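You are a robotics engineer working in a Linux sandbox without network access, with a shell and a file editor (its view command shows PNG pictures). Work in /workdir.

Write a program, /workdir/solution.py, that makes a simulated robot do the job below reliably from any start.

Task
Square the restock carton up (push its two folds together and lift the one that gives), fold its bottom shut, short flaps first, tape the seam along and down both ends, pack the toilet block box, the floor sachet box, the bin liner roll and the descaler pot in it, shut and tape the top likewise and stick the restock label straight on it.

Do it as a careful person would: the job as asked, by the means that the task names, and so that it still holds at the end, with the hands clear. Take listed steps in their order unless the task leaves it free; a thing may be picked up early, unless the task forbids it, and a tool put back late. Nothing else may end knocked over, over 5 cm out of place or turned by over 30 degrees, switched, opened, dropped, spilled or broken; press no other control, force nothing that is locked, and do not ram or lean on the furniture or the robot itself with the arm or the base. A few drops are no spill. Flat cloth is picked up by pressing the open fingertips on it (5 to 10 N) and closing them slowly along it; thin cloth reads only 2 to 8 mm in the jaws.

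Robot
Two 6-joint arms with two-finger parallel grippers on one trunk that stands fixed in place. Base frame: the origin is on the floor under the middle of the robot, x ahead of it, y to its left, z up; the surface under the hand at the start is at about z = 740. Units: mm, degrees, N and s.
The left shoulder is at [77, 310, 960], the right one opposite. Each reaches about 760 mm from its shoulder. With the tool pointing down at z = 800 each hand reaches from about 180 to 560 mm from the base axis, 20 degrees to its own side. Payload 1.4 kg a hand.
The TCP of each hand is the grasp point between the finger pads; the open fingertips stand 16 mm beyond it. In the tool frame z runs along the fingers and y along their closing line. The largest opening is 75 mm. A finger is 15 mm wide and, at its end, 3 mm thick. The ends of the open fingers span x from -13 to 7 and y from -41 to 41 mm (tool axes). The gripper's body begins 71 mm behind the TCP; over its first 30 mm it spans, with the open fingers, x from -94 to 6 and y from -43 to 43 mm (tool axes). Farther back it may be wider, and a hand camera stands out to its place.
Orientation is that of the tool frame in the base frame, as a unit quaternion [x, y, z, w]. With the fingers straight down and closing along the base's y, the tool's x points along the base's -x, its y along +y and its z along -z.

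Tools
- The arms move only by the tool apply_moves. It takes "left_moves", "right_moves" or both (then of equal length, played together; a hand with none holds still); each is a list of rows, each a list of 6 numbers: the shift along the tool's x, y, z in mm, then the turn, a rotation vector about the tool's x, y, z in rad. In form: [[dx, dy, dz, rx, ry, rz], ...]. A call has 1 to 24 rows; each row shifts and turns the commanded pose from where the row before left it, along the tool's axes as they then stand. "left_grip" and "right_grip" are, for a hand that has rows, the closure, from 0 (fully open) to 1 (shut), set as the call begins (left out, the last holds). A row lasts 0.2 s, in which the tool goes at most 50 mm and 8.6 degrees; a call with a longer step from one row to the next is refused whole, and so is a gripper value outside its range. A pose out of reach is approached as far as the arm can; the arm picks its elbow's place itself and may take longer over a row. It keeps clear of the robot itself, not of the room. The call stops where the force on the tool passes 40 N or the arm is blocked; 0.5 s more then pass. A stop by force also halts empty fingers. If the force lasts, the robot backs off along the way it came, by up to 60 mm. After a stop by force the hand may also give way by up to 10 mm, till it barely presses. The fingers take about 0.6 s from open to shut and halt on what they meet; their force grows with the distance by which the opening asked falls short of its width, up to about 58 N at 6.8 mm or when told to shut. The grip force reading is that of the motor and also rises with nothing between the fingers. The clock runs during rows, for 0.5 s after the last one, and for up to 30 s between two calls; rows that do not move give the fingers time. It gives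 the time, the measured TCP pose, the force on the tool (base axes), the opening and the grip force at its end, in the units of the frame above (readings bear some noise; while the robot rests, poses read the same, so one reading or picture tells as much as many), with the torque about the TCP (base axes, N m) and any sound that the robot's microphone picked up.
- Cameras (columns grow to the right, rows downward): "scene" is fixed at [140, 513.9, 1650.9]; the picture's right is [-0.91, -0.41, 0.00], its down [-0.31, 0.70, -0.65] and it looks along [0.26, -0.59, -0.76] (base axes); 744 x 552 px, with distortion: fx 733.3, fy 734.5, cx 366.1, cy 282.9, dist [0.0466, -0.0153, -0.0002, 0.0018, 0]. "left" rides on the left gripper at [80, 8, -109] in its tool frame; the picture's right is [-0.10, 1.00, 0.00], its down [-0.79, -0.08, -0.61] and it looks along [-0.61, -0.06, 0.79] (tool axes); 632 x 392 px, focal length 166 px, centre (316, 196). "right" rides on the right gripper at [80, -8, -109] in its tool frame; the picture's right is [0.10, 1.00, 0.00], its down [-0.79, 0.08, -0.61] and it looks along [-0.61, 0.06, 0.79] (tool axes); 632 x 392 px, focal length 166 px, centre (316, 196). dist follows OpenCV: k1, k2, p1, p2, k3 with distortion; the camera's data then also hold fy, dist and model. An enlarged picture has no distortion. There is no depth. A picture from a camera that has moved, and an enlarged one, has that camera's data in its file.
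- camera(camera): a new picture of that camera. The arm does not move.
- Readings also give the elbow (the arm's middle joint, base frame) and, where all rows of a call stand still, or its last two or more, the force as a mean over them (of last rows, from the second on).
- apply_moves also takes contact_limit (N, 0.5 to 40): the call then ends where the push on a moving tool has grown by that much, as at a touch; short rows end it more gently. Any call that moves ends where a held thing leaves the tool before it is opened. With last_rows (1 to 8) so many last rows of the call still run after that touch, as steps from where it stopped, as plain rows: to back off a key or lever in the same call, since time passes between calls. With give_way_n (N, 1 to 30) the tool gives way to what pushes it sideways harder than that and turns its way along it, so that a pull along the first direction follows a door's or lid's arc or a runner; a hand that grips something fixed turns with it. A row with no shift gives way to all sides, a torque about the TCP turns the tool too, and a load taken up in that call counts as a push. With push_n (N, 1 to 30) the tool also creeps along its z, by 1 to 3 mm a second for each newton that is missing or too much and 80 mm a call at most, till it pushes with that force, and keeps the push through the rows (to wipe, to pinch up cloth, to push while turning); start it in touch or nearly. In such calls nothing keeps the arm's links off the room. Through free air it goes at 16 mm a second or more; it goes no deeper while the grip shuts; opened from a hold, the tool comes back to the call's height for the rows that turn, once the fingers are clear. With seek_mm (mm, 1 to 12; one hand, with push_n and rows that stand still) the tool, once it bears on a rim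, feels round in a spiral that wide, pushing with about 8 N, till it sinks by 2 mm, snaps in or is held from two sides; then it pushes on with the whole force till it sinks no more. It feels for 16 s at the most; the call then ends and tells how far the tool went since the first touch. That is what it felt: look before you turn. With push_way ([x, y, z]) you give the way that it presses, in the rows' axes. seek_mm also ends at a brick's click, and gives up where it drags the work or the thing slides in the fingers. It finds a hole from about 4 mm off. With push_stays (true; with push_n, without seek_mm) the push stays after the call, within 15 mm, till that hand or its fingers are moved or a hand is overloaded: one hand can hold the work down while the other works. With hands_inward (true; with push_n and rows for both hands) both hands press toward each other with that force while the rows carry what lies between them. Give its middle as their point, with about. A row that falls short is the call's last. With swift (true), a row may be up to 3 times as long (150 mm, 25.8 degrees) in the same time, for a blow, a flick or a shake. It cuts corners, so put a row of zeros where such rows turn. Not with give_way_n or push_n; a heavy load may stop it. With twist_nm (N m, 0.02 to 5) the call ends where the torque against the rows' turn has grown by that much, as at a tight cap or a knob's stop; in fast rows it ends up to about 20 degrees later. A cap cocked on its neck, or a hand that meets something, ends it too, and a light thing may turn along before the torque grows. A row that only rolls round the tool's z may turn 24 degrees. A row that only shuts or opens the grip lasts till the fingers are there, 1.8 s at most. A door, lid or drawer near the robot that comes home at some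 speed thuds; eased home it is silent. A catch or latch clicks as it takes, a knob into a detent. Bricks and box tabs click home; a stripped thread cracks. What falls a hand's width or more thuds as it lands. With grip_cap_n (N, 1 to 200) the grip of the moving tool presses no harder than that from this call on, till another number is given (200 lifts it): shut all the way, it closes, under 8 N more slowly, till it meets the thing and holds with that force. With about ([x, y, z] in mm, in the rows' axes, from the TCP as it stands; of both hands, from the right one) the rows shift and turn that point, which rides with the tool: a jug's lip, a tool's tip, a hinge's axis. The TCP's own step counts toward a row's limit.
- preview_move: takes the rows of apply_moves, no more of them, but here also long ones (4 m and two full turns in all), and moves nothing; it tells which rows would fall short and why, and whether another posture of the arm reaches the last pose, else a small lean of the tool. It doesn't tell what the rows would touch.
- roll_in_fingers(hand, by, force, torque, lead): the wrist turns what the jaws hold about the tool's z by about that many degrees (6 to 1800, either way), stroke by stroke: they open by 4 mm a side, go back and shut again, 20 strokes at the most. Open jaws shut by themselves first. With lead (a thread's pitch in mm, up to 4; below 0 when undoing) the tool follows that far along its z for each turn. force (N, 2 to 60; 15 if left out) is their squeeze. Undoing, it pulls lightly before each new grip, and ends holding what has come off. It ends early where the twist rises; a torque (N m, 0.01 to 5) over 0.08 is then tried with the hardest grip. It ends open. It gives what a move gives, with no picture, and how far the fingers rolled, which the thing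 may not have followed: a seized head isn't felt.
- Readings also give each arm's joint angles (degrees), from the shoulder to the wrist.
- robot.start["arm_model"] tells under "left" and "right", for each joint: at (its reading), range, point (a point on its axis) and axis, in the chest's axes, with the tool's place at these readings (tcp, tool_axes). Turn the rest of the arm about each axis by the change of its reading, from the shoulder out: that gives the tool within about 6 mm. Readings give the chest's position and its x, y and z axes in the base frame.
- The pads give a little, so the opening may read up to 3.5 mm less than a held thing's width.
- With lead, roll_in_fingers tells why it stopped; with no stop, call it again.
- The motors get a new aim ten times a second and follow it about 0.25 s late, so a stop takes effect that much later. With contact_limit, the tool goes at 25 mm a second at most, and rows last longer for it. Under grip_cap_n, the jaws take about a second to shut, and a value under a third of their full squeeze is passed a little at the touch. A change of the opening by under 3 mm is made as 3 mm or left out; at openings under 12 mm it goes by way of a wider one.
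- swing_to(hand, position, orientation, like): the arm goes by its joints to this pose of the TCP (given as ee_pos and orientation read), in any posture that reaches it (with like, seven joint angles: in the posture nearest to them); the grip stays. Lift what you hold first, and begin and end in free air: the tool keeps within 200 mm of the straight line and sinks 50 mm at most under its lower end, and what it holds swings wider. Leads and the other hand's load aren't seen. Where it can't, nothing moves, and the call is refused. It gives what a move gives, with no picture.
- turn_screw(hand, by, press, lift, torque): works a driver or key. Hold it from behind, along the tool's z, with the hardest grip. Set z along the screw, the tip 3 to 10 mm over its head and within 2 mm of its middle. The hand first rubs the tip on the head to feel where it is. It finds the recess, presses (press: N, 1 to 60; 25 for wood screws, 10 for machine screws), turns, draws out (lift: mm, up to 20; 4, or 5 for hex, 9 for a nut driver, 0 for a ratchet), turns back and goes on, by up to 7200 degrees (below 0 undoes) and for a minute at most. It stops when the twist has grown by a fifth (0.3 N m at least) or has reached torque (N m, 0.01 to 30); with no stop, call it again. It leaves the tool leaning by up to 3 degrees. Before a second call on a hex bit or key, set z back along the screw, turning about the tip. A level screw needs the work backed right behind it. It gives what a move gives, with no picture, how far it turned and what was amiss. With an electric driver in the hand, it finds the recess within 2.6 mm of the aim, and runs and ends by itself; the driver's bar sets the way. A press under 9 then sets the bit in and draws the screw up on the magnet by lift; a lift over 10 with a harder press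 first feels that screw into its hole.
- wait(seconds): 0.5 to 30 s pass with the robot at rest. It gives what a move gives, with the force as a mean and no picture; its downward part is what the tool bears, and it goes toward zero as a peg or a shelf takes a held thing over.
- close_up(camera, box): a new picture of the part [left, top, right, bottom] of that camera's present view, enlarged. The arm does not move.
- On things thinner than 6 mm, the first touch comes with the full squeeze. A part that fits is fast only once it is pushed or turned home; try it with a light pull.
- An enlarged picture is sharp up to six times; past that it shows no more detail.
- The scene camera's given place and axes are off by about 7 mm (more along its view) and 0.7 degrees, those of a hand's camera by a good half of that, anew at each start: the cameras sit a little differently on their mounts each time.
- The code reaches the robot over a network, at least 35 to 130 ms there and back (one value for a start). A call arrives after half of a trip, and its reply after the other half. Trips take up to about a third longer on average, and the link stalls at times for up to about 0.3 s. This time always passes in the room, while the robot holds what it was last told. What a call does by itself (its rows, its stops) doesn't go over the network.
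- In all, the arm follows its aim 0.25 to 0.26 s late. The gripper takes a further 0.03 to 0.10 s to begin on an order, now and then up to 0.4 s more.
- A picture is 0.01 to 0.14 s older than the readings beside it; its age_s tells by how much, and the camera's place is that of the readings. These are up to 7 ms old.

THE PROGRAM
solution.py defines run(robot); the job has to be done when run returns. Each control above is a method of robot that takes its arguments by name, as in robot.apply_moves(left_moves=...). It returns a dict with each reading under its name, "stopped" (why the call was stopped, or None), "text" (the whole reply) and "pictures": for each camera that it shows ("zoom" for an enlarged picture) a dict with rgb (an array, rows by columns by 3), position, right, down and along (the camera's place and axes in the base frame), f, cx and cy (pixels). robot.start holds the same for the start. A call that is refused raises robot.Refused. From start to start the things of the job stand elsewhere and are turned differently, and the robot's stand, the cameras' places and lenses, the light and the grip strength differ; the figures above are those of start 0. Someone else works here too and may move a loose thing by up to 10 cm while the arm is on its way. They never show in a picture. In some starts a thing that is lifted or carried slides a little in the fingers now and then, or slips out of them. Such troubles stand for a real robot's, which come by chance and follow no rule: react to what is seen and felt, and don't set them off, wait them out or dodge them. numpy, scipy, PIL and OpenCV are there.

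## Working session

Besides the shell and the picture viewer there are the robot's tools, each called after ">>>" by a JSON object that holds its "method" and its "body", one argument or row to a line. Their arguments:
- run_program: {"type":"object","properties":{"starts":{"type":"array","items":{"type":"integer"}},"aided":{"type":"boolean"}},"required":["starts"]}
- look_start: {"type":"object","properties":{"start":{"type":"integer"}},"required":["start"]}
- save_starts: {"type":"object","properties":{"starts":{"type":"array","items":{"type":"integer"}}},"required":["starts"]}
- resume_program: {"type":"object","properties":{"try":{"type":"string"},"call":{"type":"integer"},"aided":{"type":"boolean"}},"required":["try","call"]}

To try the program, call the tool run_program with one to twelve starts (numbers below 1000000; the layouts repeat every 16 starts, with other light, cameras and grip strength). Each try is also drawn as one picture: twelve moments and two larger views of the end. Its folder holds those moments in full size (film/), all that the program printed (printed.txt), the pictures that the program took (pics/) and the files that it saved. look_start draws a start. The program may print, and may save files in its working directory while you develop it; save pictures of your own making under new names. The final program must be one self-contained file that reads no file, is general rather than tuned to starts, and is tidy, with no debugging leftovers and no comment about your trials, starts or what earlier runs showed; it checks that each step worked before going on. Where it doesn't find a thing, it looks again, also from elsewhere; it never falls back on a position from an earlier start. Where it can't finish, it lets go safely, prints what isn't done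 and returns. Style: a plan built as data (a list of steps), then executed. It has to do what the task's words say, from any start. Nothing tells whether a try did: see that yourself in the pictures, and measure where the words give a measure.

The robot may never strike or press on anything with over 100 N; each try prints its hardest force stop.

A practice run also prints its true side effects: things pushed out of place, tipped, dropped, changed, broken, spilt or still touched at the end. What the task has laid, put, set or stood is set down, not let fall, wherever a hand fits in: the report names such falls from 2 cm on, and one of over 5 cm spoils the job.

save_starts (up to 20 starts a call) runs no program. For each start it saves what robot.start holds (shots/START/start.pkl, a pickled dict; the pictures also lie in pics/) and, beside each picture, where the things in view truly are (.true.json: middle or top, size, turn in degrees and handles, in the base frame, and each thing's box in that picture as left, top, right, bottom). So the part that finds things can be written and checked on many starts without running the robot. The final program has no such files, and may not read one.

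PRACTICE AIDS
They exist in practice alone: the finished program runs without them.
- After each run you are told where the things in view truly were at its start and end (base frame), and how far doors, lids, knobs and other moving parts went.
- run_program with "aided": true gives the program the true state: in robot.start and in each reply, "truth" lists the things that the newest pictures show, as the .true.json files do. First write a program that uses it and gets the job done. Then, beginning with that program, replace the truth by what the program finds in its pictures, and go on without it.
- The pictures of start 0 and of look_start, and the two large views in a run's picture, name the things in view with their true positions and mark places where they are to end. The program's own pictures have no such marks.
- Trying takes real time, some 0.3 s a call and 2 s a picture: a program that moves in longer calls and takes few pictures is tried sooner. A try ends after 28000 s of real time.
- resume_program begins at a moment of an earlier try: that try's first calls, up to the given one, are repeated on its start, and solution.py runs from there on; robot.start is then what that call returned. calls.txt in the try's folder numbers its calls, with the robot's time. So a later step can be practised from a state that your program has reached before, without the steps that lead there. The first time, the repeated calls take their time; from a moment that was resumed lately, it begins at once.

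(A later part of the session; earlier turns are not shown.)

```bash
cd /workdir; cat core.py
```

```text
import cv2
import numpy as np
from scipy import ndimage, optimize, sparse, spatial
from scipy.spatial.transform import Rotation

UP = np.array([0.0, 0.0, 1.0])
NONE = np.zeros(3)
TABLE = 740.0
RANDOM = np.random.default_rng(0)


class Failed(Exception):
    """A step did not work."""


# ---------------------------------------------------------------- geometry

def unit(v):
    v = np.asarray(v, float)
    return v / np.linalg.norm(v, axis=-1, keepdims=True)


def cos(deg):
    return np.cos(np.radians(deg))


def sin(deg):
    return np.sin(np.radians(deg))


def wrap(deg, period=360):
    return (deg + period / 2) % period - period / 2


def level(heading):
    """Horizontal unit vector(s) with this heading."""
    return np.stack([cos(heading), sin(heading), 0.0 * np.asarray(heading)], -1)


def heading(v):
    return np.degrees(np.arctan2(v[..., 1], v[..., 0]))


def spin(axis, deg):
    """Rotation matrices about an axis."""
    vectors = unit(axis) * np.radians(deg)[..., None]
    return Rotation.from_rotvec(vectors.reshape(-1, 3)).as_matrix().reshape(vectors.shape + (3,))


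def axes(z, x):
    """Rotation whose z is given and whose x is as near as can be to the one given."""
    z, x = np.broadcast_arrays(unit(z), x)
    y = unit(np.cross(z, x))
    return np.stack([np.cross(y, z), y, z], -1)


def leaning(head, tilt, roll):
    """Fingers down, then leaning by `tilt` toward the heading `head`, rolled about their own line."""
    return spin(UP, head) @ spin([0, -1, 0], tilt) @ np.diag([-1.0, 1, -1]) @ spin(UP, roll)


def grid(*values):
    return [v.ravel() for v in np.meshgrid(*values, indexing='ij')]


def pose(point, R=np.eye(3), at=NONE):
    """Pose(s) with orientation R that put the local point `at` on `point`."""
    origin = point - (R @ np.asarray(at, float)[..., None])[..., 0]
    T = np.zeros(origin.shape[:-1] + (4, 4))
    T[..., :3, :3], T[..., :3, 3], T[..., 3, 3] = R, origin, 1
    return T


def place(T, points):
    return np.asarray(points, float) @ np.swapaxes(T[..., :3, :3], -1, -2) + (
        T[..., :3, 3] if np.ndim(points) == 1 else T[..., None, :3, 3])


def shifted(T, by):
    return pose(T[..., :3, 3] + by, T[..., :3, :3])


def step(A, B):
    """Shift and rotation vector that lead from pose A to pose B, in A's axes."""
    D = np.linalg.inv(A) @ B
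    return np.r_[D[:3, 3], Rotation.from_matrix(D[:3, :3]).as_rotvec()]


def motion(steps):
    """Pose(s) for a shift and a rotation vector."""
    return pose(steps[..., :3], Rotation.from_rotvec(steps[..., 3:]).as_matrix())


def between(A, B, t):
    return A @ motion(step(A, B) * t)


def pieces(A, B, mm, deg):
    """How many steps of this length and angle it takes from A to B."""
    s = step(A, B)
    return int(np.ceil(max(np.linalg.norm(s[:3]) / mm, np.degrees(np.linalg.norm(s[3:])) / deg, 1)))


def block(T, size, centre=NONE):
    """An obstacle: a box of this size about a point of the frame T."""
    return place(T, centre), T[:3, :3], np.asarray(size) / 2


def clearance(centres, radii, obstacles):
    """Smallest gap between spheres and obstacles, which are blocks or (centres, radii) of spheres."""
    c = centres.astype(np.float32)
    gap = np.full(c.shape[:-1], 999, np.float32)
    for obstacle in obstacles:
        parts = [np.asarray(part, np.float32) for part in obstacle]
        if len(parts) == 3:
            d = np.abs((c - parts[0]) @ parts[1]) - parts[2]
            out = np.maximum(d, 0)
            deep = np.maximum(np.maximum(d[..., 0], d[..., 1]), d[..., 2])
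            gap = np.minimum(gap, np.sqrt(np.einsum('...i,...i', out, out)) + np.minimum(deep, 0))
        else:
            d = (c * c).sum(-1)[..., None] - 2 * c @ parts[0].T + (parts[0] ** 2).sum(-1)
            gap = np.minimum(gap, (np.sqrt(np.maximum(d, 0)) - parts[1]).min(-1))
    return (gap - radii).min(-1)


# ---------------------------------------------------------------- arms

LOW = np.array([-148, -88, 2, -88, 2, -118.0])
HIGH = np.array([173, 118, 175, 88, 178, 118.0])
UPPER, FORE, FORE_BEND, WRIST, HAND, HAND_ASIDE = 264.0, 252.3, 13.76, 73.8, 166.4, 44.2
FRICTION = np.array([0.26, 0.72, 0.5, 0.45, 0.45, 0.35])        # degrees by which a joint trails
STIFFNESS = np.array([80, 80, 80, 11.5, 11.5, 11.0])            # N m per radian
SWEEP = np.array([8, 8, 6, 4, 3, 2.5])                          # mm that a degree sweeps
TIP = np.array([-1.0, 0.0, 13.0])
FINGER = [(-4, 12, 3), (2, 12, 3), (-14, 0, 4), (2, 0, 4), (-23, -10, 5), (2, -10, 5), (-31, -20, 6.5),
          (-14, -20, 6.5), (1, -20, 6.5), (-42, -30, 8.5), (0, -30, 8.5), (-54, -40, 11), (-28, -40, 11),
          (-1, -40, 11), (-80, -60, 16), (-44, -60, 16), (-6, -60, 16)]
TRUNK = [block(pose([0, 0, 895]), (250, 800, 40)), block(pose([-30, 0, 1250]), (120, 140, 700)),
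         block(pose([0, 0, 415]), (320, 880, 830))]
NOTHING = np.zeros((0, 4))


def stances(apart=12):
    """Orientations of a hand, evenly spread from pointing down to a little above level."""
    head, tilt = np.transpose([(head, tilt) for tilt in range(0, 100, apart)
                               for head in np.linspace(0, 360, int(360 / apart * sin(tilt)) + 1, endpoint=False)])
    return (leaning(head, tilt, 0.0)[:, None] @ spin(UP, np.arange(0, 360, apart))).reshape(-1, 3, 3)


STANCES = stances()
TURNS, NEIGHBOURS = spatial.cKDTree(STANCES.reshape(-1, 9)).query(STANCES.reshape(-1, 9), 20)
TURNS = 8 * TURNS ** 2


class Arm:
    """Shape, kinematics and state of one arm. Poses are true ones: the readings, corrected."""

    def __init__(self, name):
        self.name, self.side = name, 1 if name == 'left' else -1
        self.offset, self.base, self.lens = np.zeros(6), np.zeros(3), np.eye(4)
        self.held, self.weight = NOTHING, (0.0, NONE)
        self.point, self.push, self.lead = TIP, NONE, np.zeros(6)
        self.read = self.sent = self.aim = self.width = self.force = self.tint = self.eye = self.focal = None

    def links(self, q, true=True):
        """Shoulder, elbow, wrist joints and tool pose for these joint angles."""
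        out, across = level(-self.side * q[..., 0]), level(90 - self.side * q[..., 0])

        def along(deg):
            return sin(deg)[..., None] * out + cos(deg)[..., None] * UP

        pitch, yaw, roll = q[..., 1:4].sum(-1), self.side * (q[..., 4:5] - 90), -self.side * q[..., 5:6]
        shoulder = np.array([60, 300 * self.side, 960]) + self.base * true + 20 * out
        elbow = shoulder + UPPER * along(q[..., 1])
        knuckle = elbow + FORE * along(q[..., 1] + q[..., 2] - FORE_BEND)
        wrist = knuckle + WRIST * along(pitch)
        z, n = along(pitch) * cos(yaw) + across * sin(yaw), along(pitch - 90)
        x = -n * cos(roll) - np.cross(z, n) * sin(roll)
        return shoulder, elbow, knuckle, wrist, pose(wrist + HAND * z + HAND_ASIDE * x, axes(z, x))

    def tool(self, q, true=True):
        return self.links(q, true)[-1]

    def joints(self, T, true=True):
        """Joint angles for tool poses, and how far inside their ranges they are."""
        x, z = T[..., :3, 0], T[..., :3, 2]
        w = T[..., :3, 3] - HAND * z - HAND_ASIDE * x - [60, 300 * self.side, 960] - self.base * true
        turn = heading(w)
        pitch = np.degrees(np.arctan2((z * level(turn)).sum(-1), z[..., 2]))
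        pitch = wrap(pitch - 110) + 110
        yaw = np.degrees(np.arcsin(np.clip((z * level(turn + 90)).sum(-1), -1, 1)))
        r = np.hypot(w[..., 0], w[..., 1]) - 20 - WRIST * sin(pitch)
        h = w[..., 2] - WRIST * cos(pitch)
        span = np.hypot(r, h)
        bend = np.degrees(np.arccos(np.clip((span ** 2 - UPPER ** 2 - FORE ** 2) / (2 * UPPER * FORE), -1, 1)))
        lift = np.degrees(np.arctan2(r, h) - np.arctan2(FORE * sin(bend), UPPER + FORE * cos(bend)))
        m = cos(pitch)[..., None] * level(turn) - sin(pitch)[..., None] * UP
        roll = np.degrees(np.arctan2((np.cross(m, x) * z).sum(-1), (m * x).sum(-1)))
        q = np.stack([-self.side * turn, lift, bend + FORE_BEND, pitch - lift - bend - FORE_BEND,
                      90 + self.side * yaw, -self.side * roll], -1)
        room = np.minimum(q - LOW - self.offset.clip(0), HIGH + self.offset.clip(None, 0) - q).min(-1)
        return q, np.minimum(room, bend - 24)

    @property
    def q(self):
        return self.read + self.offset

    @property
    def now(self):
        return self.tool(self.q)

    @property
    def tip(self):
        return place(self.now, TIP)

    @property
    def working(self):
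        """Where the tool's working point is."""
        return place(self.now, self.point)

    def flex(self, q, force, at):
        """Degrees by which the joints give when the tool's point `at` exerts this force."""
        points = place(self.tool(q + np.r_[np.zeros((1, 6)), np.eye(6) * 0.01]), at)
        return np.degrees((points[1:] - points[0]) @ force / np.radians(10) / STIFFNESS)

    def strength(self, T, way):
        """The hardest push from this pose for which the joints need not give so far that the arm counts as blocked."""
        q = self.joints(T)[0]
        give = step(self.tool(q), self.tool(q + self.flex(q, 20 * way, TIP)))
        return 20 * min(112 / np.linalg.norm(give[:3]), 0.41 / np.linalg.norm(give[3:]))

    def hand(self, width=None, bare=0):
        """Spheres (x, y, z, r) that fill the gripper and its load, less `bare` mm of the fingertips."""
        half = (self.width if width is None else width) / 2
        balls = [(x, s * (half + min(r * (0.5 if z > 5 else 0.9), 10)), z, r)
                 for x, z, r in FINGER for s in (1, -1) if z <= 15 - bare]
        balls += [(x, y, -82, 22) for x in (-76, -44, -12) for y in (-22, 22)]
        balls += [(-44, 0, -112, 31), (-44, 0, -140, 31), (87, 8 * self.side, -123, 21)]
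        balls += [(x, 8 * self.side, -127, 9) for x in (10, 35, 58)]
        return np.r_[balls, self.held]

    def spheres(self, q, hand):
        shoulder, elbow, knuckle, wrist, T = self.links(q)
        out = level(-self.side * q[..., 0])
        over_elbow, over_wrist = (sin(pitch) * UP - cos(pitch) * out
                                  for pitch in (q[..., 1:3].sum(-1)[..., None], q[..., 1:4].sum(-1)[..., None]))
        bend, motor = elbow + 60 * over_elbow, wrist + 70 * over_wrist
        limbs = [shoulder + (elbow - shoulder) * t for t in (0.4, 0.7, 1)]
        limbs += [bend + (knuckle - bend) * t for t in (0.1, 0.3, 0.5, 0.75, 1)]
        limbs += [(knuckle + motor) / 2, motor, wrist]
        centres = np.concatenate([np.stack(limbs, -2), place(T, hand[:, :3])], -2)
        return centres, np.r_[45, 45, 50, 48, 42, 40, 38, 42, 40, 40, 38, hand[:, 3]]

    def body(self, T=None, width=None, berth=32):
        """The arm as an obstacle, where it is or with its tool at T."""
        centres, radii = self.spheres(self.q if T is None else self.joints(T)[0], self.hand(width))
        more = np.where(radii >= 16, berth, radii)
        more[len(radii) - len(self.held):] = 10
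        return centres, radii + more

    def rate(self, tracks, obstacles, hand):
        """Score candidate tracks (N, K, 4, 4) by joint room and by clearance; 0 is just feasible.

        `obstacles` holds one list for each of the K moments."""
        q, room = self.joints(tracks)
        jump = np.abs(np.diff(q, axis=1)).max((1, 2), initial=0)
        room = np.minimum(room.min(1), 70 - jump)
        gap = np.full(len(tracks), 25.0)
        for k in np.argsort(np.abs(np.linspace(-1, 1, tracks.shape[1])))[::-1]:
            alive = (room > 0) & (gap > -10)
            if alive.any():
                gap[alive] = np.minimum(gap[alive], clearance(*self.spheres(q[alive, k], hand), obstacles[k]))
        return np.minimum(room / 15, np.where(room > 0, gap / 12, -1))

    def stroke(self, points, obstacles, hand, liking=0):
        """Poses that lead the fingertip through the points, turning the hand as little as room allows."""
        tracks = pose(np.asarray(points)[:, None], STANCES, TIP)
        scores = np.array([self.rate(T[:, None], [near], hand) for T, near in zip(tracks, obstacles)])
        costs = np.where(scores > 0, 1 / scores.clip(0.02, 1.5) ** 2, 1e4 - scores) - liking
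        total, back = costs[0], []
        for cost in costs[1:]:
            ways = total[NEIGHBOURS] + TURNS
            back.append(NEIGHBOURS[np.arange(len(ways)), ways.argmin(1)])
            total = ways.min(1) + cost
        picks = [total.argmin()]
        for before in back[::-1]:
            picks.insert(0, before[picks[0]])
        moments = np.arange(len(picks))
        return tracks[moments, picks], scores[moments, picks].min()

    def route(self, goal, obstacles, hand, want=25):
        """Tool poses along a free way through joint space, found on a random road map."""
        ends = np.array([self.joints(self.aim)[0], self.joints(goal)[0]])
        tight = clearance(*self.spheres(ends, hand), obstacles) - 3

        def free(q):
            away = np.linalg.norm((q[:, None] - ends) * SWEEP, axis=-1)
            return clearance(*self.spheres(q, hand), obstacles) >= (tight + away / 12).min(1).clip(None, want)

        def line(a, b, mm):
            return np.linspace(a, b, int(np.linalg.norm((b - a) * SWEEP) / mm) + 2)

        for count, stride in ((0, 1), (200, 3000), (400, 400), (900, 100), (900, 100)):
            about = ends[0] + RANDOM.uniform(-0.5, 1.5, (count, 1)).clip(0, 1) * (ends[1] - ends[0])
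            nodes = about + RANDOM.normal(size=(count, 6)) * RANDOM.uniform(15, 190, (count, 1)) / SWEEP
            nodes = nodes.clip(LOW + [8, 8, 35, 10, 14, 10], HIGH - [8, 8, 8, 10, 14, 10])
            nodes = np.r_[ends, nodes[free(nodes) & (np.abs(self.joints(self.tool(nodes))[0] - nodes) < 1).all(1)]]
            cost = spatial.distance.cdist(nodes * SWEEP, nodes * SWEEP)
            cost, tried = 40 + cost + cost ** 2 / stride, set()
            for _ in range(250):
                before = sparse.csgraph.dijkstra(cost, indices=1, return_predecessors=True)[1]
                if before[0] < 0:
                    break
                chain = [0]
                while chain[-1] != 1:
                    chain.append(before[chain[-1]])
                edges = list(zip(chain, chain[1:]))
                for a, b in set(edges) - tried:
                    cost[a, b] = cost[b, a] = cost[a, b] * free(line(nodes[a], nodes[b], 14)).all()
                tried.update(edges)
                if all(cost[edge] for edge in edges):
                    return self.tool(np.concatenate([line(nodes[a], nodes[b], 30)[1:] for a, b in edges]))
        raise Failed(f'no free way for the {self.name} arm')


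class Rig:
    """Moves the soft arms along true poses, leading the joints by their friction and their load."""

    def __init__(self, robot):
        self.robot, self.heard = robot, ''
        self.left, self.right = self.arms = Arm('left'), Arm('right')
        self.take(robot.start)
        for arm in self.arms:
            self.rest(arm)

    def take(self, reply):
        for arm in self.arms:
            if arm.name + '_ee_pos' in reply:
                R = Rotation.from_quat(reply[arm.name + '_orientation']).as_matrix()
                arm.read = arm.joints(pose(reply[arm.name + '_ee_pos'], R), true=False)[0]
                arm.width = reply[arm.name + '_gripper_width']
                arm.force = np.array(reply[arm.name + '_contact_force'])
        return reply

    def other(self, arm):
        return self.right if arm is self.left else self.left

    @staticmethod
    def rest(arm):
        arm.aim, arm.sent, arm.lead, arm.push = arm.now, arm.tool(arm.read, true=False), np.zeros(6), NONE

    def realign(self, arm):
        """Make the robot's commanded pose the one that the arm is in, whatever a stop has made of it."""
        self.rest(arm)
        turn = Rotation.from_matrix(arm.sent[:3, :3]).as_quat()
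        self.take(self.robot.swing_to(hand=arm.name, position=arm.sent[:3, 3].tolist(), orientation=turn.tolist(),
                                      like=np.insert(arm.read, 2, 0).tolist()))

    def move(self, tracks, push=None, width=None, mm=32, deg=6, **options):
        """Lead the arms together through their poses, ramping to the given pushes (N)."""
        push, width, self.heard = push or {}, width or {}, ''
        tracks = {arm: np.r_[[arm.aim], np.reshape(track, (-1, 4, 4))] for arm, track in tracks.items()}
        legs = len(next(iter(tracks.values()))) - 1
        pushes = {arm: np.r_[[arm.push], push[arm]] if np.ndim(push.get(arm)) == 2
                  else np.linspace(arm.push, push.get(arm, arm.push), legs + 1) for arm in tracks}
        counts = [max(max(pieces(*tracks[arm][k:k + 2], mm, deg), int(np.ptp(pushes[arm][k:k + 2], axis=0).max() / 2))
                      for arm in tracks) for k in range(legs)]
        plans = {arm: self.commands(arm, tracks[arm], pushes[arm], counts) for arm in tracks}
        rows = [{arm: plan[0] for arm, plan in plans.items()}]
        for k in range(1, sum(counts) + 1):
            n = max(pieces(plan[k - 1][0], plan[k][0], 48, 8.3) for plan in plans.values())
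            rows += [{arm: (between(plan[k - 1][0], plan[k][0], (i + 1) / n), *plan[k][1:])
                      for arm, plan in plans.items()} for i in range(n)]
        for first in range(0, len(rows) - 1, 24):
            part, call = rows[first:first + 25], dict(options)
            for arm in tracks:
                call[arm.name + '_moves'] = [step(a[arm][0], b[arm][0]).tolist() for a, b in zip(part, part[1:])]
                if arm in width:
                    call[arm.name + '_grip'] = 1 - width[arm] / 75
            reply = self.take(self.robot.apply_moves(**call))
            for arm in tracks:
                arm.sent, arm.aim, arm.lead, arm.push = part[-1][arm]
            self.heard += ' '.join(line for line in reply['text'].splitlines() if 'heard' in line)
            if reply['stopped'] or 'out of reach' in reply['text']:
                for arm in self.arms if reply['stopped'] else tracks:
                    (self.rest if reply['stopped'] else self.realign)(arm)
                raise Failed(f"the robot stopped: {reply['stopped'] or 'a pose was out of reach'}")

    @staticmethod
    def commands(arm, track, pushes, counts):
        """(pose to send, true aim, friction lead, push) for each row of a track."""
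        aims = [between(track[k], track[k + 1], (i + 1) / n) for k, n in enumerate(counts) for i in range(n)]
        forces = np.concatenate([np.linspace(pushes[k], pushes[k + 1], n + 1)[1:] for k, n in enumerate(counts)])
        qs = arm.joints(np.array([arm.aim] + aims))[0]
        beyond = np.abs(qs[1:] - arm.offset - (HIGH + LOW) / 2) - (HIGH - LOW) / 2
        if beyond.max() > 4 or qs[1:, 2].min() < min(FORE_BEND + 4, qs[0, 2] - 1):
            raise Failed(f'a pose is out of reach of the {arm.name} arm')
        plan = [(arm.sent, arm.aim, arm.lead, arm.push)]
        for aim, q, moved, force in zip(aims, qs[1:], np.diff(qs, axis=0), forces):
            lead = np.clip(plan[-1][2] + 2 * moved, -FRICTION, FRICTION)
            give = arm.flex(q, force, arm.point) + arm.flex(q, UP * arm.weight[0], arm.weight[1])
            order = np.clip(q - arm.offset + lead + give, LOW + 0.3, HIGH - 0.3)
            plan.append((arm.tool(order, true=False), aim, lead, force))
        return plan

    def go(self, arm, track, push=None, width=None, **options):
        self.move({arm: track}, None if push is None else {arm: np.asarray(push, float)},
                  None if width is None else {arm: width}, **options)

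    def travel(self, arm, goal, obstacles, width=None):
        """Go to a pose through free air."""
        hand = np.r_[arm.hand(), arm.hand(width)] if width is not None else arm.hand()
        way = arm.route(goal, [*obstacles, *TRUNK, self.other(arm).body(berth=45)], hand)
        self.go(arm, way, push=NONE, width=width, mm=40, deg=7)
```

```bash
cd /workdir; cat scene.py
```

```text
from carton import *
from contextlib import contextmanager, suppress


class Scene(Sight):
    """The robot with what it knows of the things on the table."""

    def __init__(self, robot):
        super().__init__(robot)
        self.at, self.packed, self.homes, self.lost = {}, {}, {}, set()
        self.station = self.held = self.label = None
        self.form, self.maybe, self.attempt = Form(), [], 0     # maybe: other poses and forms that the carton may be in

    @property
    def box(self):
        return self.at['carton']

    @box.setter
    def box(self, T):
        self.at['carton'] = T

    @property
    def gun_home(self):
        return self.homes.get('tape gun', self.at.get('tape gun'))

    def reform(self, **changes):
        self.form = self.form._replace(**changes)

    def room(self, *but):
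        """The table and all things on it but the opened carton and those named, as obstacles."""
        return [FLOOR] + [block(T @ pose(NONE, spin([1, 0, 0], slant)), size, centre) for name, T in self.at.items()
                          if name not in but for size, centre, slant in SOLIDS.get(name, ())]

    @contextmanager
    def without(self, *names):
        """Plan as if these things were not on the table."""
        aside = {name: self.at.pop(name) for name in names if name in self.at}
        try:
            yield
        finally:
            self.at.update(aside)

    def shape(self, T=None, **changes):
        """The opened carton as obstacles, as it is or elsewhere and otherwise."""
        return carton(self.box if T is None else T, self.form._replace(**changes)) if 'carton' in self.at else []

    def model(self, name, T, form):
        return carton_model(T, form) if name == 'carton' else MODELS[name]

    def locate(self, name, views, reach, swing):
        """Fit a thing to the views, near where it is thought to be; False if they do not bear it out.
        The best fit of a narrow search has to be the better, as the thing may be elsewhere."""
        others, guesses = self.room(name)[1:], [(self.at[name], self.form)]
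        if name == 'carton':
            guesses = [(T, form._replace(corner=corner)) for T, form in guesses + self.maybe
                       for corner in ((76, 81, 86) if form.corner < 90 else (90,))]
        else:
            others += self.shape()
        fits = [(*self.model(name, T, form).fit(views, T, reach, swing * (name != 'descaler pot'), others), form) for T, form in guesses]
        T, (colours, edges), _, form = max(fits, key=lambda fit: fit[2])
        self.sighted(name, views, T, np.r_[colours, edges])
        sure = 0.45 if name in GOODS else 0.3 if name != 'carton' else 0.21 if T[2, 2] > 0.5 else 0.26
        good = colours > (0.55 if name in GOODS else 0.35) and edges > (sure if np.max(reach) < 100 else 0.15 + sure / 8)
        if good:
            self.at[name], self.form, self.maybe = T, form, self.maybe * (name != 'carton')
        return good

    def outline(self, name):
        return place(self.at[name], self.model(name, self.at[name], self.form).edges[::3])

    def look(self, name, reach=30, swing=12, arms=None):
        """Bring a camera to a thing and find it; if need be from other sides and farther afield. Returns the views."""
        rays, views = [], []
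        for wider in ((120, 30), (130, 45), (170, 90), (0, 0)):
            points = self.outline(name)
            far = 150 + 0.55 * np.ptp(points, axis=0).max() + 0.5 * reach
            plans = {arm: self.lookout(arm, points, far, self.room() + self.shape(), rays) for arm in arms or self.arms}
            arm = max(plans, key=lambda arm: plans[arm][2])
            if plans[arm][2] > -5:
                rays.append(plans[arm][1])
                self.reach(arm, plans[arm][0])
            views = views[-2:] + self.glance(points, reach)
            if views and self.locate(name, views, reach, swing):
                return views
            reach, swing = np.maximum((reach, swing), wider)
        raise Failed(f'the {name} is not to be found')

    def confirm(self, name, arms=None):
        """Glance at a thing from where the hands are; if that leaves a doubt, go and look, and come back.
        Returns the small motion by which the thing is off its former place."""
        before, points, aims = self.at[name], self.outline(name), {arm: arm.aim for arm in self.arms}
        views = self.glance(points, arms=arms)
        if not (views and self.locate(name, views, 14, 6)):
            self.look(name, 110, 30, arms)
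            if np.linalg.norm(place(self.at[name] @ np.linalg.inv(before), points) - points, axis=1).mean() > 18:
                raise Failed(f'the {name} was not where it had been')
            for arm, aim in aims.items():
                if not np.allclose(arm.aim, aim):
                    self.reach(arm, aim)
        return self.at[name] @ np.linalg.inv(before)

    @staticmethod
    def shows(views, points, colour):
        """The share of this colour among the points, as far as the views have them in sight."""
        hits = known = 0
        for view in views:
            where = view.pixels(points)[None]
            sighted = cv2.remap(view.open, where, None, cv2.INTER_NEAREST) > 0
            hits += (sighted & (cv2.remap(view.colours, where, None, cv2.INTER_NEAREST) == list(COLOURS).index(colour))).sum()
            known += sighted.sum()
        return hits / max(known, len(points) / 4)

    def take_stock(self):
        """Calibrate the arms and find all things."""
        self.at = {}
        views = self.survey()
        for name, (middle, turn, reach, swing) in SEARCH.items():
            self.at[name] = pose(np.array(middle), spin(UP, turn))
            if not self.locate(name, views[::2] if name in GOODS else views, reach, swing):
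                self.look(name, max(reach), swing)

    def best(self, arm, tracks, obstacles, hand, what, liking=0):
        """The track with the most room, of candidates (N, K, 4, 4) with a list of obstacles for each moment."""
        scores = arm.rate(tracks, [[*TRUNK, *self.room(), *more] for more in obstacles], hand)
        k = np.argmax(np.where(scores > 0, scores + liking, scores - 9))
        self.note(what, arm.name, 'score', scores[k], 'room', arm.joints(tracks[k])[1].min().round(), 'z', tracks[k, 0, :3, 2].round(1))
        if scores[k] <= 0:
            raise Failed(f'the {arm.name} hand cannot reach to {what}')
        return tracks[k]

    def stroke(self, arm, points, obstacles, hand, what, liking=0):
        track, score = arm.stroke(points, [[*TRUNK, *self.room(), *more] for more in obstacles], hand, liking)
        self.note(what, arm.name, 'score', score, 'z', track[0, :3, 2].round(1), track[-1, :3, 2].round(1))
        if score <= 0:
            raise Failed(f'the {arm.name} hand cannot reach to {what}')
        return track

    def reach(self, arm, goal, width=None):
        self.travel(arm, goal, self.room() + self.shape(), width)

    def gather(self, goals, widths):
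        """Bring both hands to their poses, the left one first."""
        if clearance(*self.right.spheres(self.right.q, self.right.hand()), [self.left.body(goals[0])]) < 60:
            self.park(self.right)
        for arm, goal, width in zip(self.arms, goals, widths):
            self.reach(arm, goal, width)

    def withdraw(self, arm, want=35):
        """Draw a hand back and up from what it is close to."""
        ways = unit([way for way in np.transpose(grid([-1, 0, 1], [-1, 0, 1], [0, 1, 3])) if way.any()])
        turns = np.r_[[np.eye(3)], spin(np.r_[np.eye(3), -np.eye(3)], np.full(6, 4))]
        obstacles, track = [*TRUNK, *self.room(), *self.shape(), self.other(arm).body()], [arm.aim]
        for _ in range(14):
            poses = pose(track[-1][:3, 3] + 18 * ways[:, None], turns @ track[-1][:3, :3]).reshape(-1, 4, 4)
            q, room = arm.joints(poses)
            gaps = clearance(*arm.spheres(q, arm.hand()), obstacles)
            merit = gaps + 3 * (room - 8).clip(None, 0) + np.repeat(7 * ways @ (UP - track[-1][:3, 2]), len(turns))
            track.append(poses[np.argmax(merit + np.tile(np.eye(len(turns))[0], len(ways)) * 2)])
            if gaps[merit.argmax()] > want:
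                break
        self.go(arm, track[1:], push=NONE, mm=18)

    def park(self, arm):
        if arm.side * arm.tip[1] < 380 or arm.tip[2] < 950:
            self.reach(arm, pose([300, 450 * arm.side, 1000], leaning(20 * arm.side, 15, 0)))

    def clear(self):
        """Park both hands; the one first that is not held in by the other."""
        try:
            self.park(self.left)
        except Failed:
            self.park(self.right)
            self.park(self.left)
        self.park(self.right)

    def settle(self, arm, point):
        """Make up for the joints' friction, till the tool's working point is at this place."""
        for _ in range(2):
            miss = point - arm.working
            if np.abs(miss).max() > 0.8:
                self.go(arm, shifted(arm.aim, miss.clip(-6, 6)))

    def pinch(self, arm):
        self.go(arm, arm.aim, width=0)
        if not 1 < arm.width < 7:
            raise Failed('the flap is not in the jaws')

    def inside(self, points):
        """How far points lie inside the table's edges."""
        return (TABLE_TOP - np.abs(place(np.linalg.inv(self.at['table']), points)[..., :2])).min(-1)

    def facing(self, spot, height, turn):
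        """The upright carton at a spot, its seam turned this far from the line to the right shoulder."""
        return pose([*spot[:2], height], spin(UP, heading(spot[:2] - np.array([60, -300])) + turn))


class Carrying(Scene):
    """Picking things up and setting them down."""

    @staticmethod
    def grips(name):
        """Poses of the tool, in a thing's frame, in which the jaws take it by its sides, and how handy they are."""
        if name == 'tape gun':
            lean, flip = grid(np.arange(15, 51, 7), [1, -1])
            return np.array([gun_grip(-200, *pair) for pair in zip(lean, flip)]), -lean / 300
        length, width, height = GOODS[name].size
        offsets, turns = (np.linspace(-1, 1, 5), [0, 180]) if length > width else ([0], np.arange(0, 360, 20))
        cants = [-20, 0, 20] if name == 'bin liner roll' else [0]
        along, lean, cant, turn = grid(np.multiply(offsets, 0.35 * (length - width)), np.arange(-48, 49, 8), cants, turns)
        points = np.c_[along, 0 * along, height / 2 - 12 + np.abs(cant) / 10]
        R = spin(UP, turn) @ spin([1, 0, 0], cant) @ leaning(0, lean, 0)
        return pose(points, R), -np.abs(along) / 80 - np.abs(lean) / 300 - np.abs(cant) / 100

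    def on_table(self, arm, name, spots, grips, more=()):
        """Scores of coming down on a thing at these spots in these grips."""
        down = (spots[:, None] @ grips).reshape(-1, 4, 4)
        return arm.rate(np.stack([shifted(down, 60 * UP), down], 1), [[*TRUNK, *self.room(name), *(more or self.shape())]] * 2,
                        arm.hand(LOADS[name].width + 22)).reshape(len(spots), -1)

    def free_spots(self, name, xs, ys, turns, keep_out):
        """Poses in which a thing could lie on the table, clear of all else."""
        x, y, turn = grid(xs, ys, turns)
        spots = pose(np.c_[x, y, 0 * x + self.at[name][2, 3]], spin(UP, turn))[np.hypot(x - 60, np.abs(y) - 300) < 660]
        balls = LOADS[name].balls
        body = place(spots, balls[:, :3])
        clear = clearance(body, balls[:, 3], self.room(name)[1:] + self.shape()) > 28
        return spots[clear & (clearance(body, balls[:, 3], keep_out) > 5) & ((self.inside(body) - balls[:, 3]).min(1) > 10)]

    def transfer(self, name, spots, worth, arms):
        """The best way to bring a thing to one of these spots: its score, the arm, the grip and the spot."""
        grips, liking = self.grips(name)
        order = np.argsort(-worth)[:80]
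        ways = [(-1, None, None, None)]
        for arm in arms if len(spots) else ():
            picks = self.on_table(arm, name, self.at[name][None], grips)[0]
            ks = np.argsort(-picks.clip(None, 1) - liking)[:24]
            both = np.minimum(self.on_table(arm, name, spots[order], grips[ks]), picks[ks]).clip(None, 1)
            least = np.minimum(both, worth[order, None])
            i, k = np.unravel_index(np.argmax(least + (both + worth[order, None]) / 4 + liking[ks]), both.shape)
            ways.append((least[i, k], arm, grips[ks[k]], spots[order[i]]))
        return max(ways, key=lambda way: way[0])

    def fetch(self, name, arm, grip):
        """Take a thing and lift it."""
        load = LOADS[name]
        self.reach(arm, shifted(self.at[name] @ grip, 65 * UP), min(load.width + 34, 75))
        self.confirm(name, [arm])
        down = self.at[name] @ grip
        self.homes.setdefault(name, self.at[name])
        self.go(arm, [shifted(down, 45 * UP), down], width=min(load.width + 24, 75), mm=12)
        if arm.tip[2] > place(down, TIP)[2] + 14:
            raise Failed(f'the jaws do not get down round the {name}')
        self.go(arm, down, width=0, grip_cap_n=load.squeeze)
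        self.watch('gripped', 400, self.at[name][:3, 3])
        if abs(arm.width - load.width + 2) > 6:
            self.go(arm, down, width=min(load.width + 24, 75), grip_cap_n=200)
            raise Failed(f'the {name} is not in the jaws')
        inside = np.linalg.inv(grip)
        arm.held, arm.weight = np.c_[place(inside, load.balls[:, :3]), load.balls[:, 3]], (load.weight, place(inside, load.middle))
        self.held = name, arm, grip, self.at.pop(name)
        self.go(arm, shifted(down, 60 * UP), mm=15)

    def lower(self, way, opening=24):
        """Lower the held thing along tool poses, let it go and draw back the same way."""
        name, arm, grip, _ = self.held
        self.go(arm, way[:-1], mm=23)
        self.go(arm, way[-1], mm=9)
        self.watch('lowered', 400, way[-1][:3, 3])
        if arm.now[2, 3] > way[-1][2, 3] + 16:
            self.go(arm, way[-2::-1], mm=23)
            raise Failed(f'something is in the way of the {name}')
        arm.held, arm.weight, arm.point = NOTHING, (0.0, NONE), TIP
        self.go(arm, way[-1])
        self.go(arm, way[-1], width=min(LOADS[name].width + opening, 75), grip_cap_n=200)
        self.at[name], self.held = way[-1] @ np.linalg.inv(grip), None
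        self.go(arm, way[-2::-1], mm=23)

    def set_down(self, spot=None):
        """Set the held thing on the table, if no spot is given where it was taken from."""
        name, arm, grip, origin = self.held
        way = shifted((origin if spot is None else spot) @ grip, np.outer([65, 25, 0], UP))
        self.reach(arm, way[0])
        self.lower(way, 38 if name == 'tape gun' else 24)

    def carry(self, name, score, arm, grip, spot):
        self.note('carry', name, 'score', score, *(() if arm is None else (arm.name, spot[:2, 3].round(), round(heading(spot[:3, 0])))))
        if score <= 0:
            raise Failed(f'there is no place to put the {name}')
        self.park(self.other(arm))
        self.fetch(name, arm, grip)
        self.set_down(spot)

    def in_carton(self, arm, name, grips, box):
        """For each grip, the best tool pose in which a good comes to rest at its place in the carton, and its score."""
        (_, width, height), _, (x, y), turns = GOODS[name]
        turn, cant, inward = grid(turns, [12, 18, 24, 30] if y < 0 else [-4, 0, 4, 8], [0, 7])
        foot = np.c_[x - np.sign(x) * inward, y + 0 * cant, INSIDE + np.abs(sin(cant)) * width / 2]
        spots = box @ pose(foot, spin([1, 0, 0], cant * np.sign(y)) @ spin(UP, turn), -UP * height / 2)
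        down = spots[:, None] @ grips
        obstacles = [*TRUNK, *self.room(name, 'flat carton'), *carton(box, Form((2,) * 4, SHUT))]
        scores = arm.rate(down.reshape(-1, 1, 4, 4), [obstacles], arm.hand(width + 6)).reshape(len(spots), -1)
        best = (scores.clip(None, 1.3) - cant[:, None] / 100 - inward[:, None] / 25).argmax(0), np.arange(len(grips))
        return down[best], scores[best]

    def way_in(self, arm, name, grip, down):
        """Tool poses that lead a good down between the flaps, as far from them as can be, and their score."""
        load = LOADS[name]
        hand = np.r_[arm.hand(load.width + 6), np.c_[place(np.linalg.inv(grip), load.balls[:, :3]), load.balls[:, 3] - 4]]
        blocks = self.shape(upper=(5,) * 4)
        obstacles = [[*TRUNK, *self.room(name)[1:], *blocks[::3], *blocks[1::3]]]
        nudges = np.transpose(grid([-9, 0, 9], [-6, 0, 6], [21], [-0.09, 0, 0.09], [-0.09, 0, 0.09], [0]))
        R, effort = self.box[:3, :3], np.count_nonzero(nudges, axis=1) / 60
        shifts, turns = nudges[:, :3] @ R.T, R @ motion(nudges)[:, :3, :3] @ R.T
        ways = [(0, [down], 9)]
        for k in range(11):
            picks = np.flatnonzero(~nudges[:, 0].astype(bool) | (k > 1))
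            poses = np.concatenate([pose(way[0][:3, 3] + shifts[picks], turns[picks] @ way[0][:3, :3]) for _, way, _ in ways])
            scores = arm.rate(poses[:, None], obstacles, hand).reshape(len(ways), -1)
            costs = [[way[0]] for way in ways] + 4 * np.exp(-2 * scores.clip(None, 1.6)) + effort[picks]
            order = np.argsort(costs, axis=None)
            order = order[np.sort(np.unique(poses[order].reshape(-1, 16).round(1), axis=0, return_index=True)[1])[:12]]
            ways = [(costs.flat[i], [poses[i], *ways[i // len(picks)][1]], min(ways[i // len(picks)][2], scores.flat[i])) for i in order]
        return np.array(ways[0][1]), ways[0][2]

    def staging(self, name, box, keep_out, interim=-1.0):
        """The best way to bring a good to a free spot from where one hand can put it in the carton.
        A spot from where it can merely be taken again is worth `interim`."""
        grips, (length, width, _) = self.grips(name)[0], GOODS[name].size
        spots = self.free_spots(name, np.arange(-55, 640, 45), np.arange(-815, 420, 45), np.arange(0, 180 if length > width else 1, 20), keep_out)
        worth, standing = np.full(len(spots), -1.0), carton(box, Form(lower=SHUT))
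        for arm in self.arms if len(spots) else ():
            scores = self.in_carton(arm, name, grips, box)[1].clip(interim)
            ks = np.argsort(-scores - RANDOM.uniform(0, 0.01, len(scores)))[:18]
            worth = np.maximum(worth, np.minimum(self.on_table(arm, name, spots, grips[ks], standing), scores[ks]).max(1))
        return self.transfer(name, spots, worth - np.linalg.norm(spots[:, :3, 3] - self.at[name][:3, 3], axis=1) / 9000, self.arms)

    def intrusion(self, name, keep_out):
        balls = LOADS[name].balls
        return -clearance(place(self.at[name], balls[:, :3]), balls[:, 3], keep_out)

    def make_way(self, name):
        """Move the other good that is most in the way of taking this one or of handing it over. False if none can be."""
        others = [other for other in GOODS if other in self.at and other != name]
        with self.without(*others):
            spot = self.staging(name, self.box, [])[3]
        keep_out = [(np.array([T[:3, 3] for T in (spot, self.at[name]) if T is not None]), np.array([105.0]))]
        for other in sorted(others, key=lambda other: -self.intrusion(other, keep_out)):
            way = self.staging(other, self.box, keep_out, 0.45) if self.intrusion(other, keep_out) > 0 else (0,)
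            if way[0] > 0.1:
                self.carry(other, *way)
                return True
        return False

    def packing(self, name):
        """The best way to bring a good straight into the carton: its score, the arm, the grip and the track."""
        grips, liking = self.grips(name)
        options, ways = [], [(0, None, None, None)]
        for arm in self.arms:
            downs, scores = self.in_carton(arm, name, grips, self.box)
            picks = self.on_table(arm, name, self.at[name][None], grips)[0]
            scores = np.where(picks > 0.1, np.minimum(scores, picks + 0.2), -1)
            options += [(scores[k] + liking[k], scores[k], arm, grips[k], downs[k]) for k in np.argsort(-scores - liking)[:4]]
        for _, score, arm, grip, down in sorted(options, key=lambda option: -option[0])[:4]:
            if score > 0:
                track, free = self.way_in(arm, name, grip, down)
                ways.append((min(score, free + 0.3) + free / 10, arm, grip, track))
        return max(ways, key=lambda way: way[0])

    def pack(self, name):
        """Put a good in the carton. If no hand can do that well, first bring it to a spot where the other
        hand takes over, or clear its neighbours away."""
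        if self.within(name):
            return self.tick_off(name, [])
        for tries_left in range(5, -1, -1):
            score, arm, grip, track = self.packing(name)
            if score > 0.45 or not tries_left:
                break
            detour = self.staging(name, self.box, [])
            if detour[0] > max(score + 0.1, 0.3) or not self.make_way(name):
                if detour[0] < score + 0.05:
                    break
                self.carry(name, *detour)
        self.note('pack', name, 'score', score, arm and arm.name)
        if score <= 0:
            raise Failed(f'no hand can bring the {name} into the carton')
        self.park(self.other(arm))
        self.fetch(name, arm, grip)
        self.reach(arm, track[0])
        self.lower(self.confirm('carton', [arm]) @ track, 7)
        self.watch('packed')
        self.tick_off(name, [arm])

    def within(self, name):
        return (np.abs(place(np.linalg.inv(self.box), self.at[name][:3, 3])[:2]) < (LONG / 2, WIDE / 2)).all()

    def tick_off(self, name, arms):
        """See that a good lies in the carton. If it does not show there, seek it on the table."""
        x, y = grid(np.arange(-48, 49, 6), np.arange(-30, 31, 6))
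        points = place(self.box, np.c_[GOODS[name].slot + np.c_[x, y], 0 * x + INSIDE + 38])
        share = self.shows(self.glance(points, arms=arms), points, GOODS[name].colour) if arms else 1
        self.note('in carton', name, share)
        if share < 0.02:
            self.at[name] = pose([*self.at[name][:2, 3], TABLE + GOODS[name].size[2] / 2])
            with suppress(Failed):
                self.look(name, 220, 180)
            if not self.within(name):
                raise Failed(f'the {name} has not come into the carton')
        self.packed[name] = self.at.pop(name)

    def gun_readying(self):
        """The best way to lay the tape gun so that the right hand can take it in the grip that it needs for taping."""
        name, right = 'tape gun', self.right
        spots = self.free_spots(name, np.arange(300, 720, 30), np.arange(-720, -300, 30), np.arange(-20, 90, 10), self.keep_out(45))
        worth = self.on_table(right, name, spots, TAPING_GRIP[None])[:, 0].clip(None, 1) if len(spots) else np.zeros(0)
        worth -= np.linalg.norm(place(spots, GUN_MIDDLE) - place(self.gun_home, GUN_MIDDLE), axis=1) / 600
        return self.transfer(name, spots, worth, [right])

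    def ready_gun(self):
        if self.on_table(self.right, 'tape gun', self.at['tape gun'][None], TAPING_GRIP[None]).max() < 0.6:
            self.carry('tape gun', *self.gun_readying())

    def return_gun(self):
        name = 'tape gun'
        if np.linalg.norm(place(self.at[name], GUN[:, :3]) - place(self.gun_home, GUN[:, :3]), axis=1).max() > 25:
            self.carry(name, *self.transfer(name, self.gun_home[None], np.ones(1), [self.right]))

    def keep_out(self, more=0):
        """The room that the carton needs about its station."""
        return [(np.array([[*self.station, TABLE + 20]]), np.array([195.0 + more]))]

    def let_go(self):
        """Stop pushing, let go of the carton, put back what is held, and draw both hands clear."""
        if self.held and self.held[1].width < LOADS[self.held[0]].width - 12:
            name, arm, grip, origin = self.held
            T = arm.now @ np.linalg.inv(grip)
            self.at[name], self.held = pose([*T[:2, 3], origin[2, 3]], spin(UP, heading(T[:3, 0]))), None
            arm.held, arm.weight = NOTHING, (0.0, NONE)
            self.lost.add(name)
        for arm in self.arms:
            keeps = self.held and arm is self.held[1] or self.label and arm is self.label[0]
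            self.go(arm, arm.now, push=NONE, mm=12, **{} if keeps else dict(width=min(arm.width + 20, 75), grip_cap_n=200))
            arm.point = TIP
        if self.form.upper[2] > 60 and not self.form.taped:
            self.reform(upper=tuple(np.minimum(self.form.upper, (88, 88, 60, 50))))
        for arm in self.arms:
            self.withdraw(arm)
            self.realign(arm)
        if self.held:
            self.park(self.other(self.held[1]))
            self.set_down()
        self.clear()

    def recover(self):
        """After a failure: let go, and look where things are now."""
        for _ in range(3):
            try:
                self.let_go()
                for name in sorted(self.lost):
                    self.look(name, 130, 180)
                    self.lost.remove(name)
                for name in {'carton', 'flat carton'} & set(self.at):
                    self.look(name, 50, 20)
                return
            except (Failed, self.robot.Refused) as trouble:
                print(f'While letting go: {trouble}.')
                self.trouble(trouble)
```

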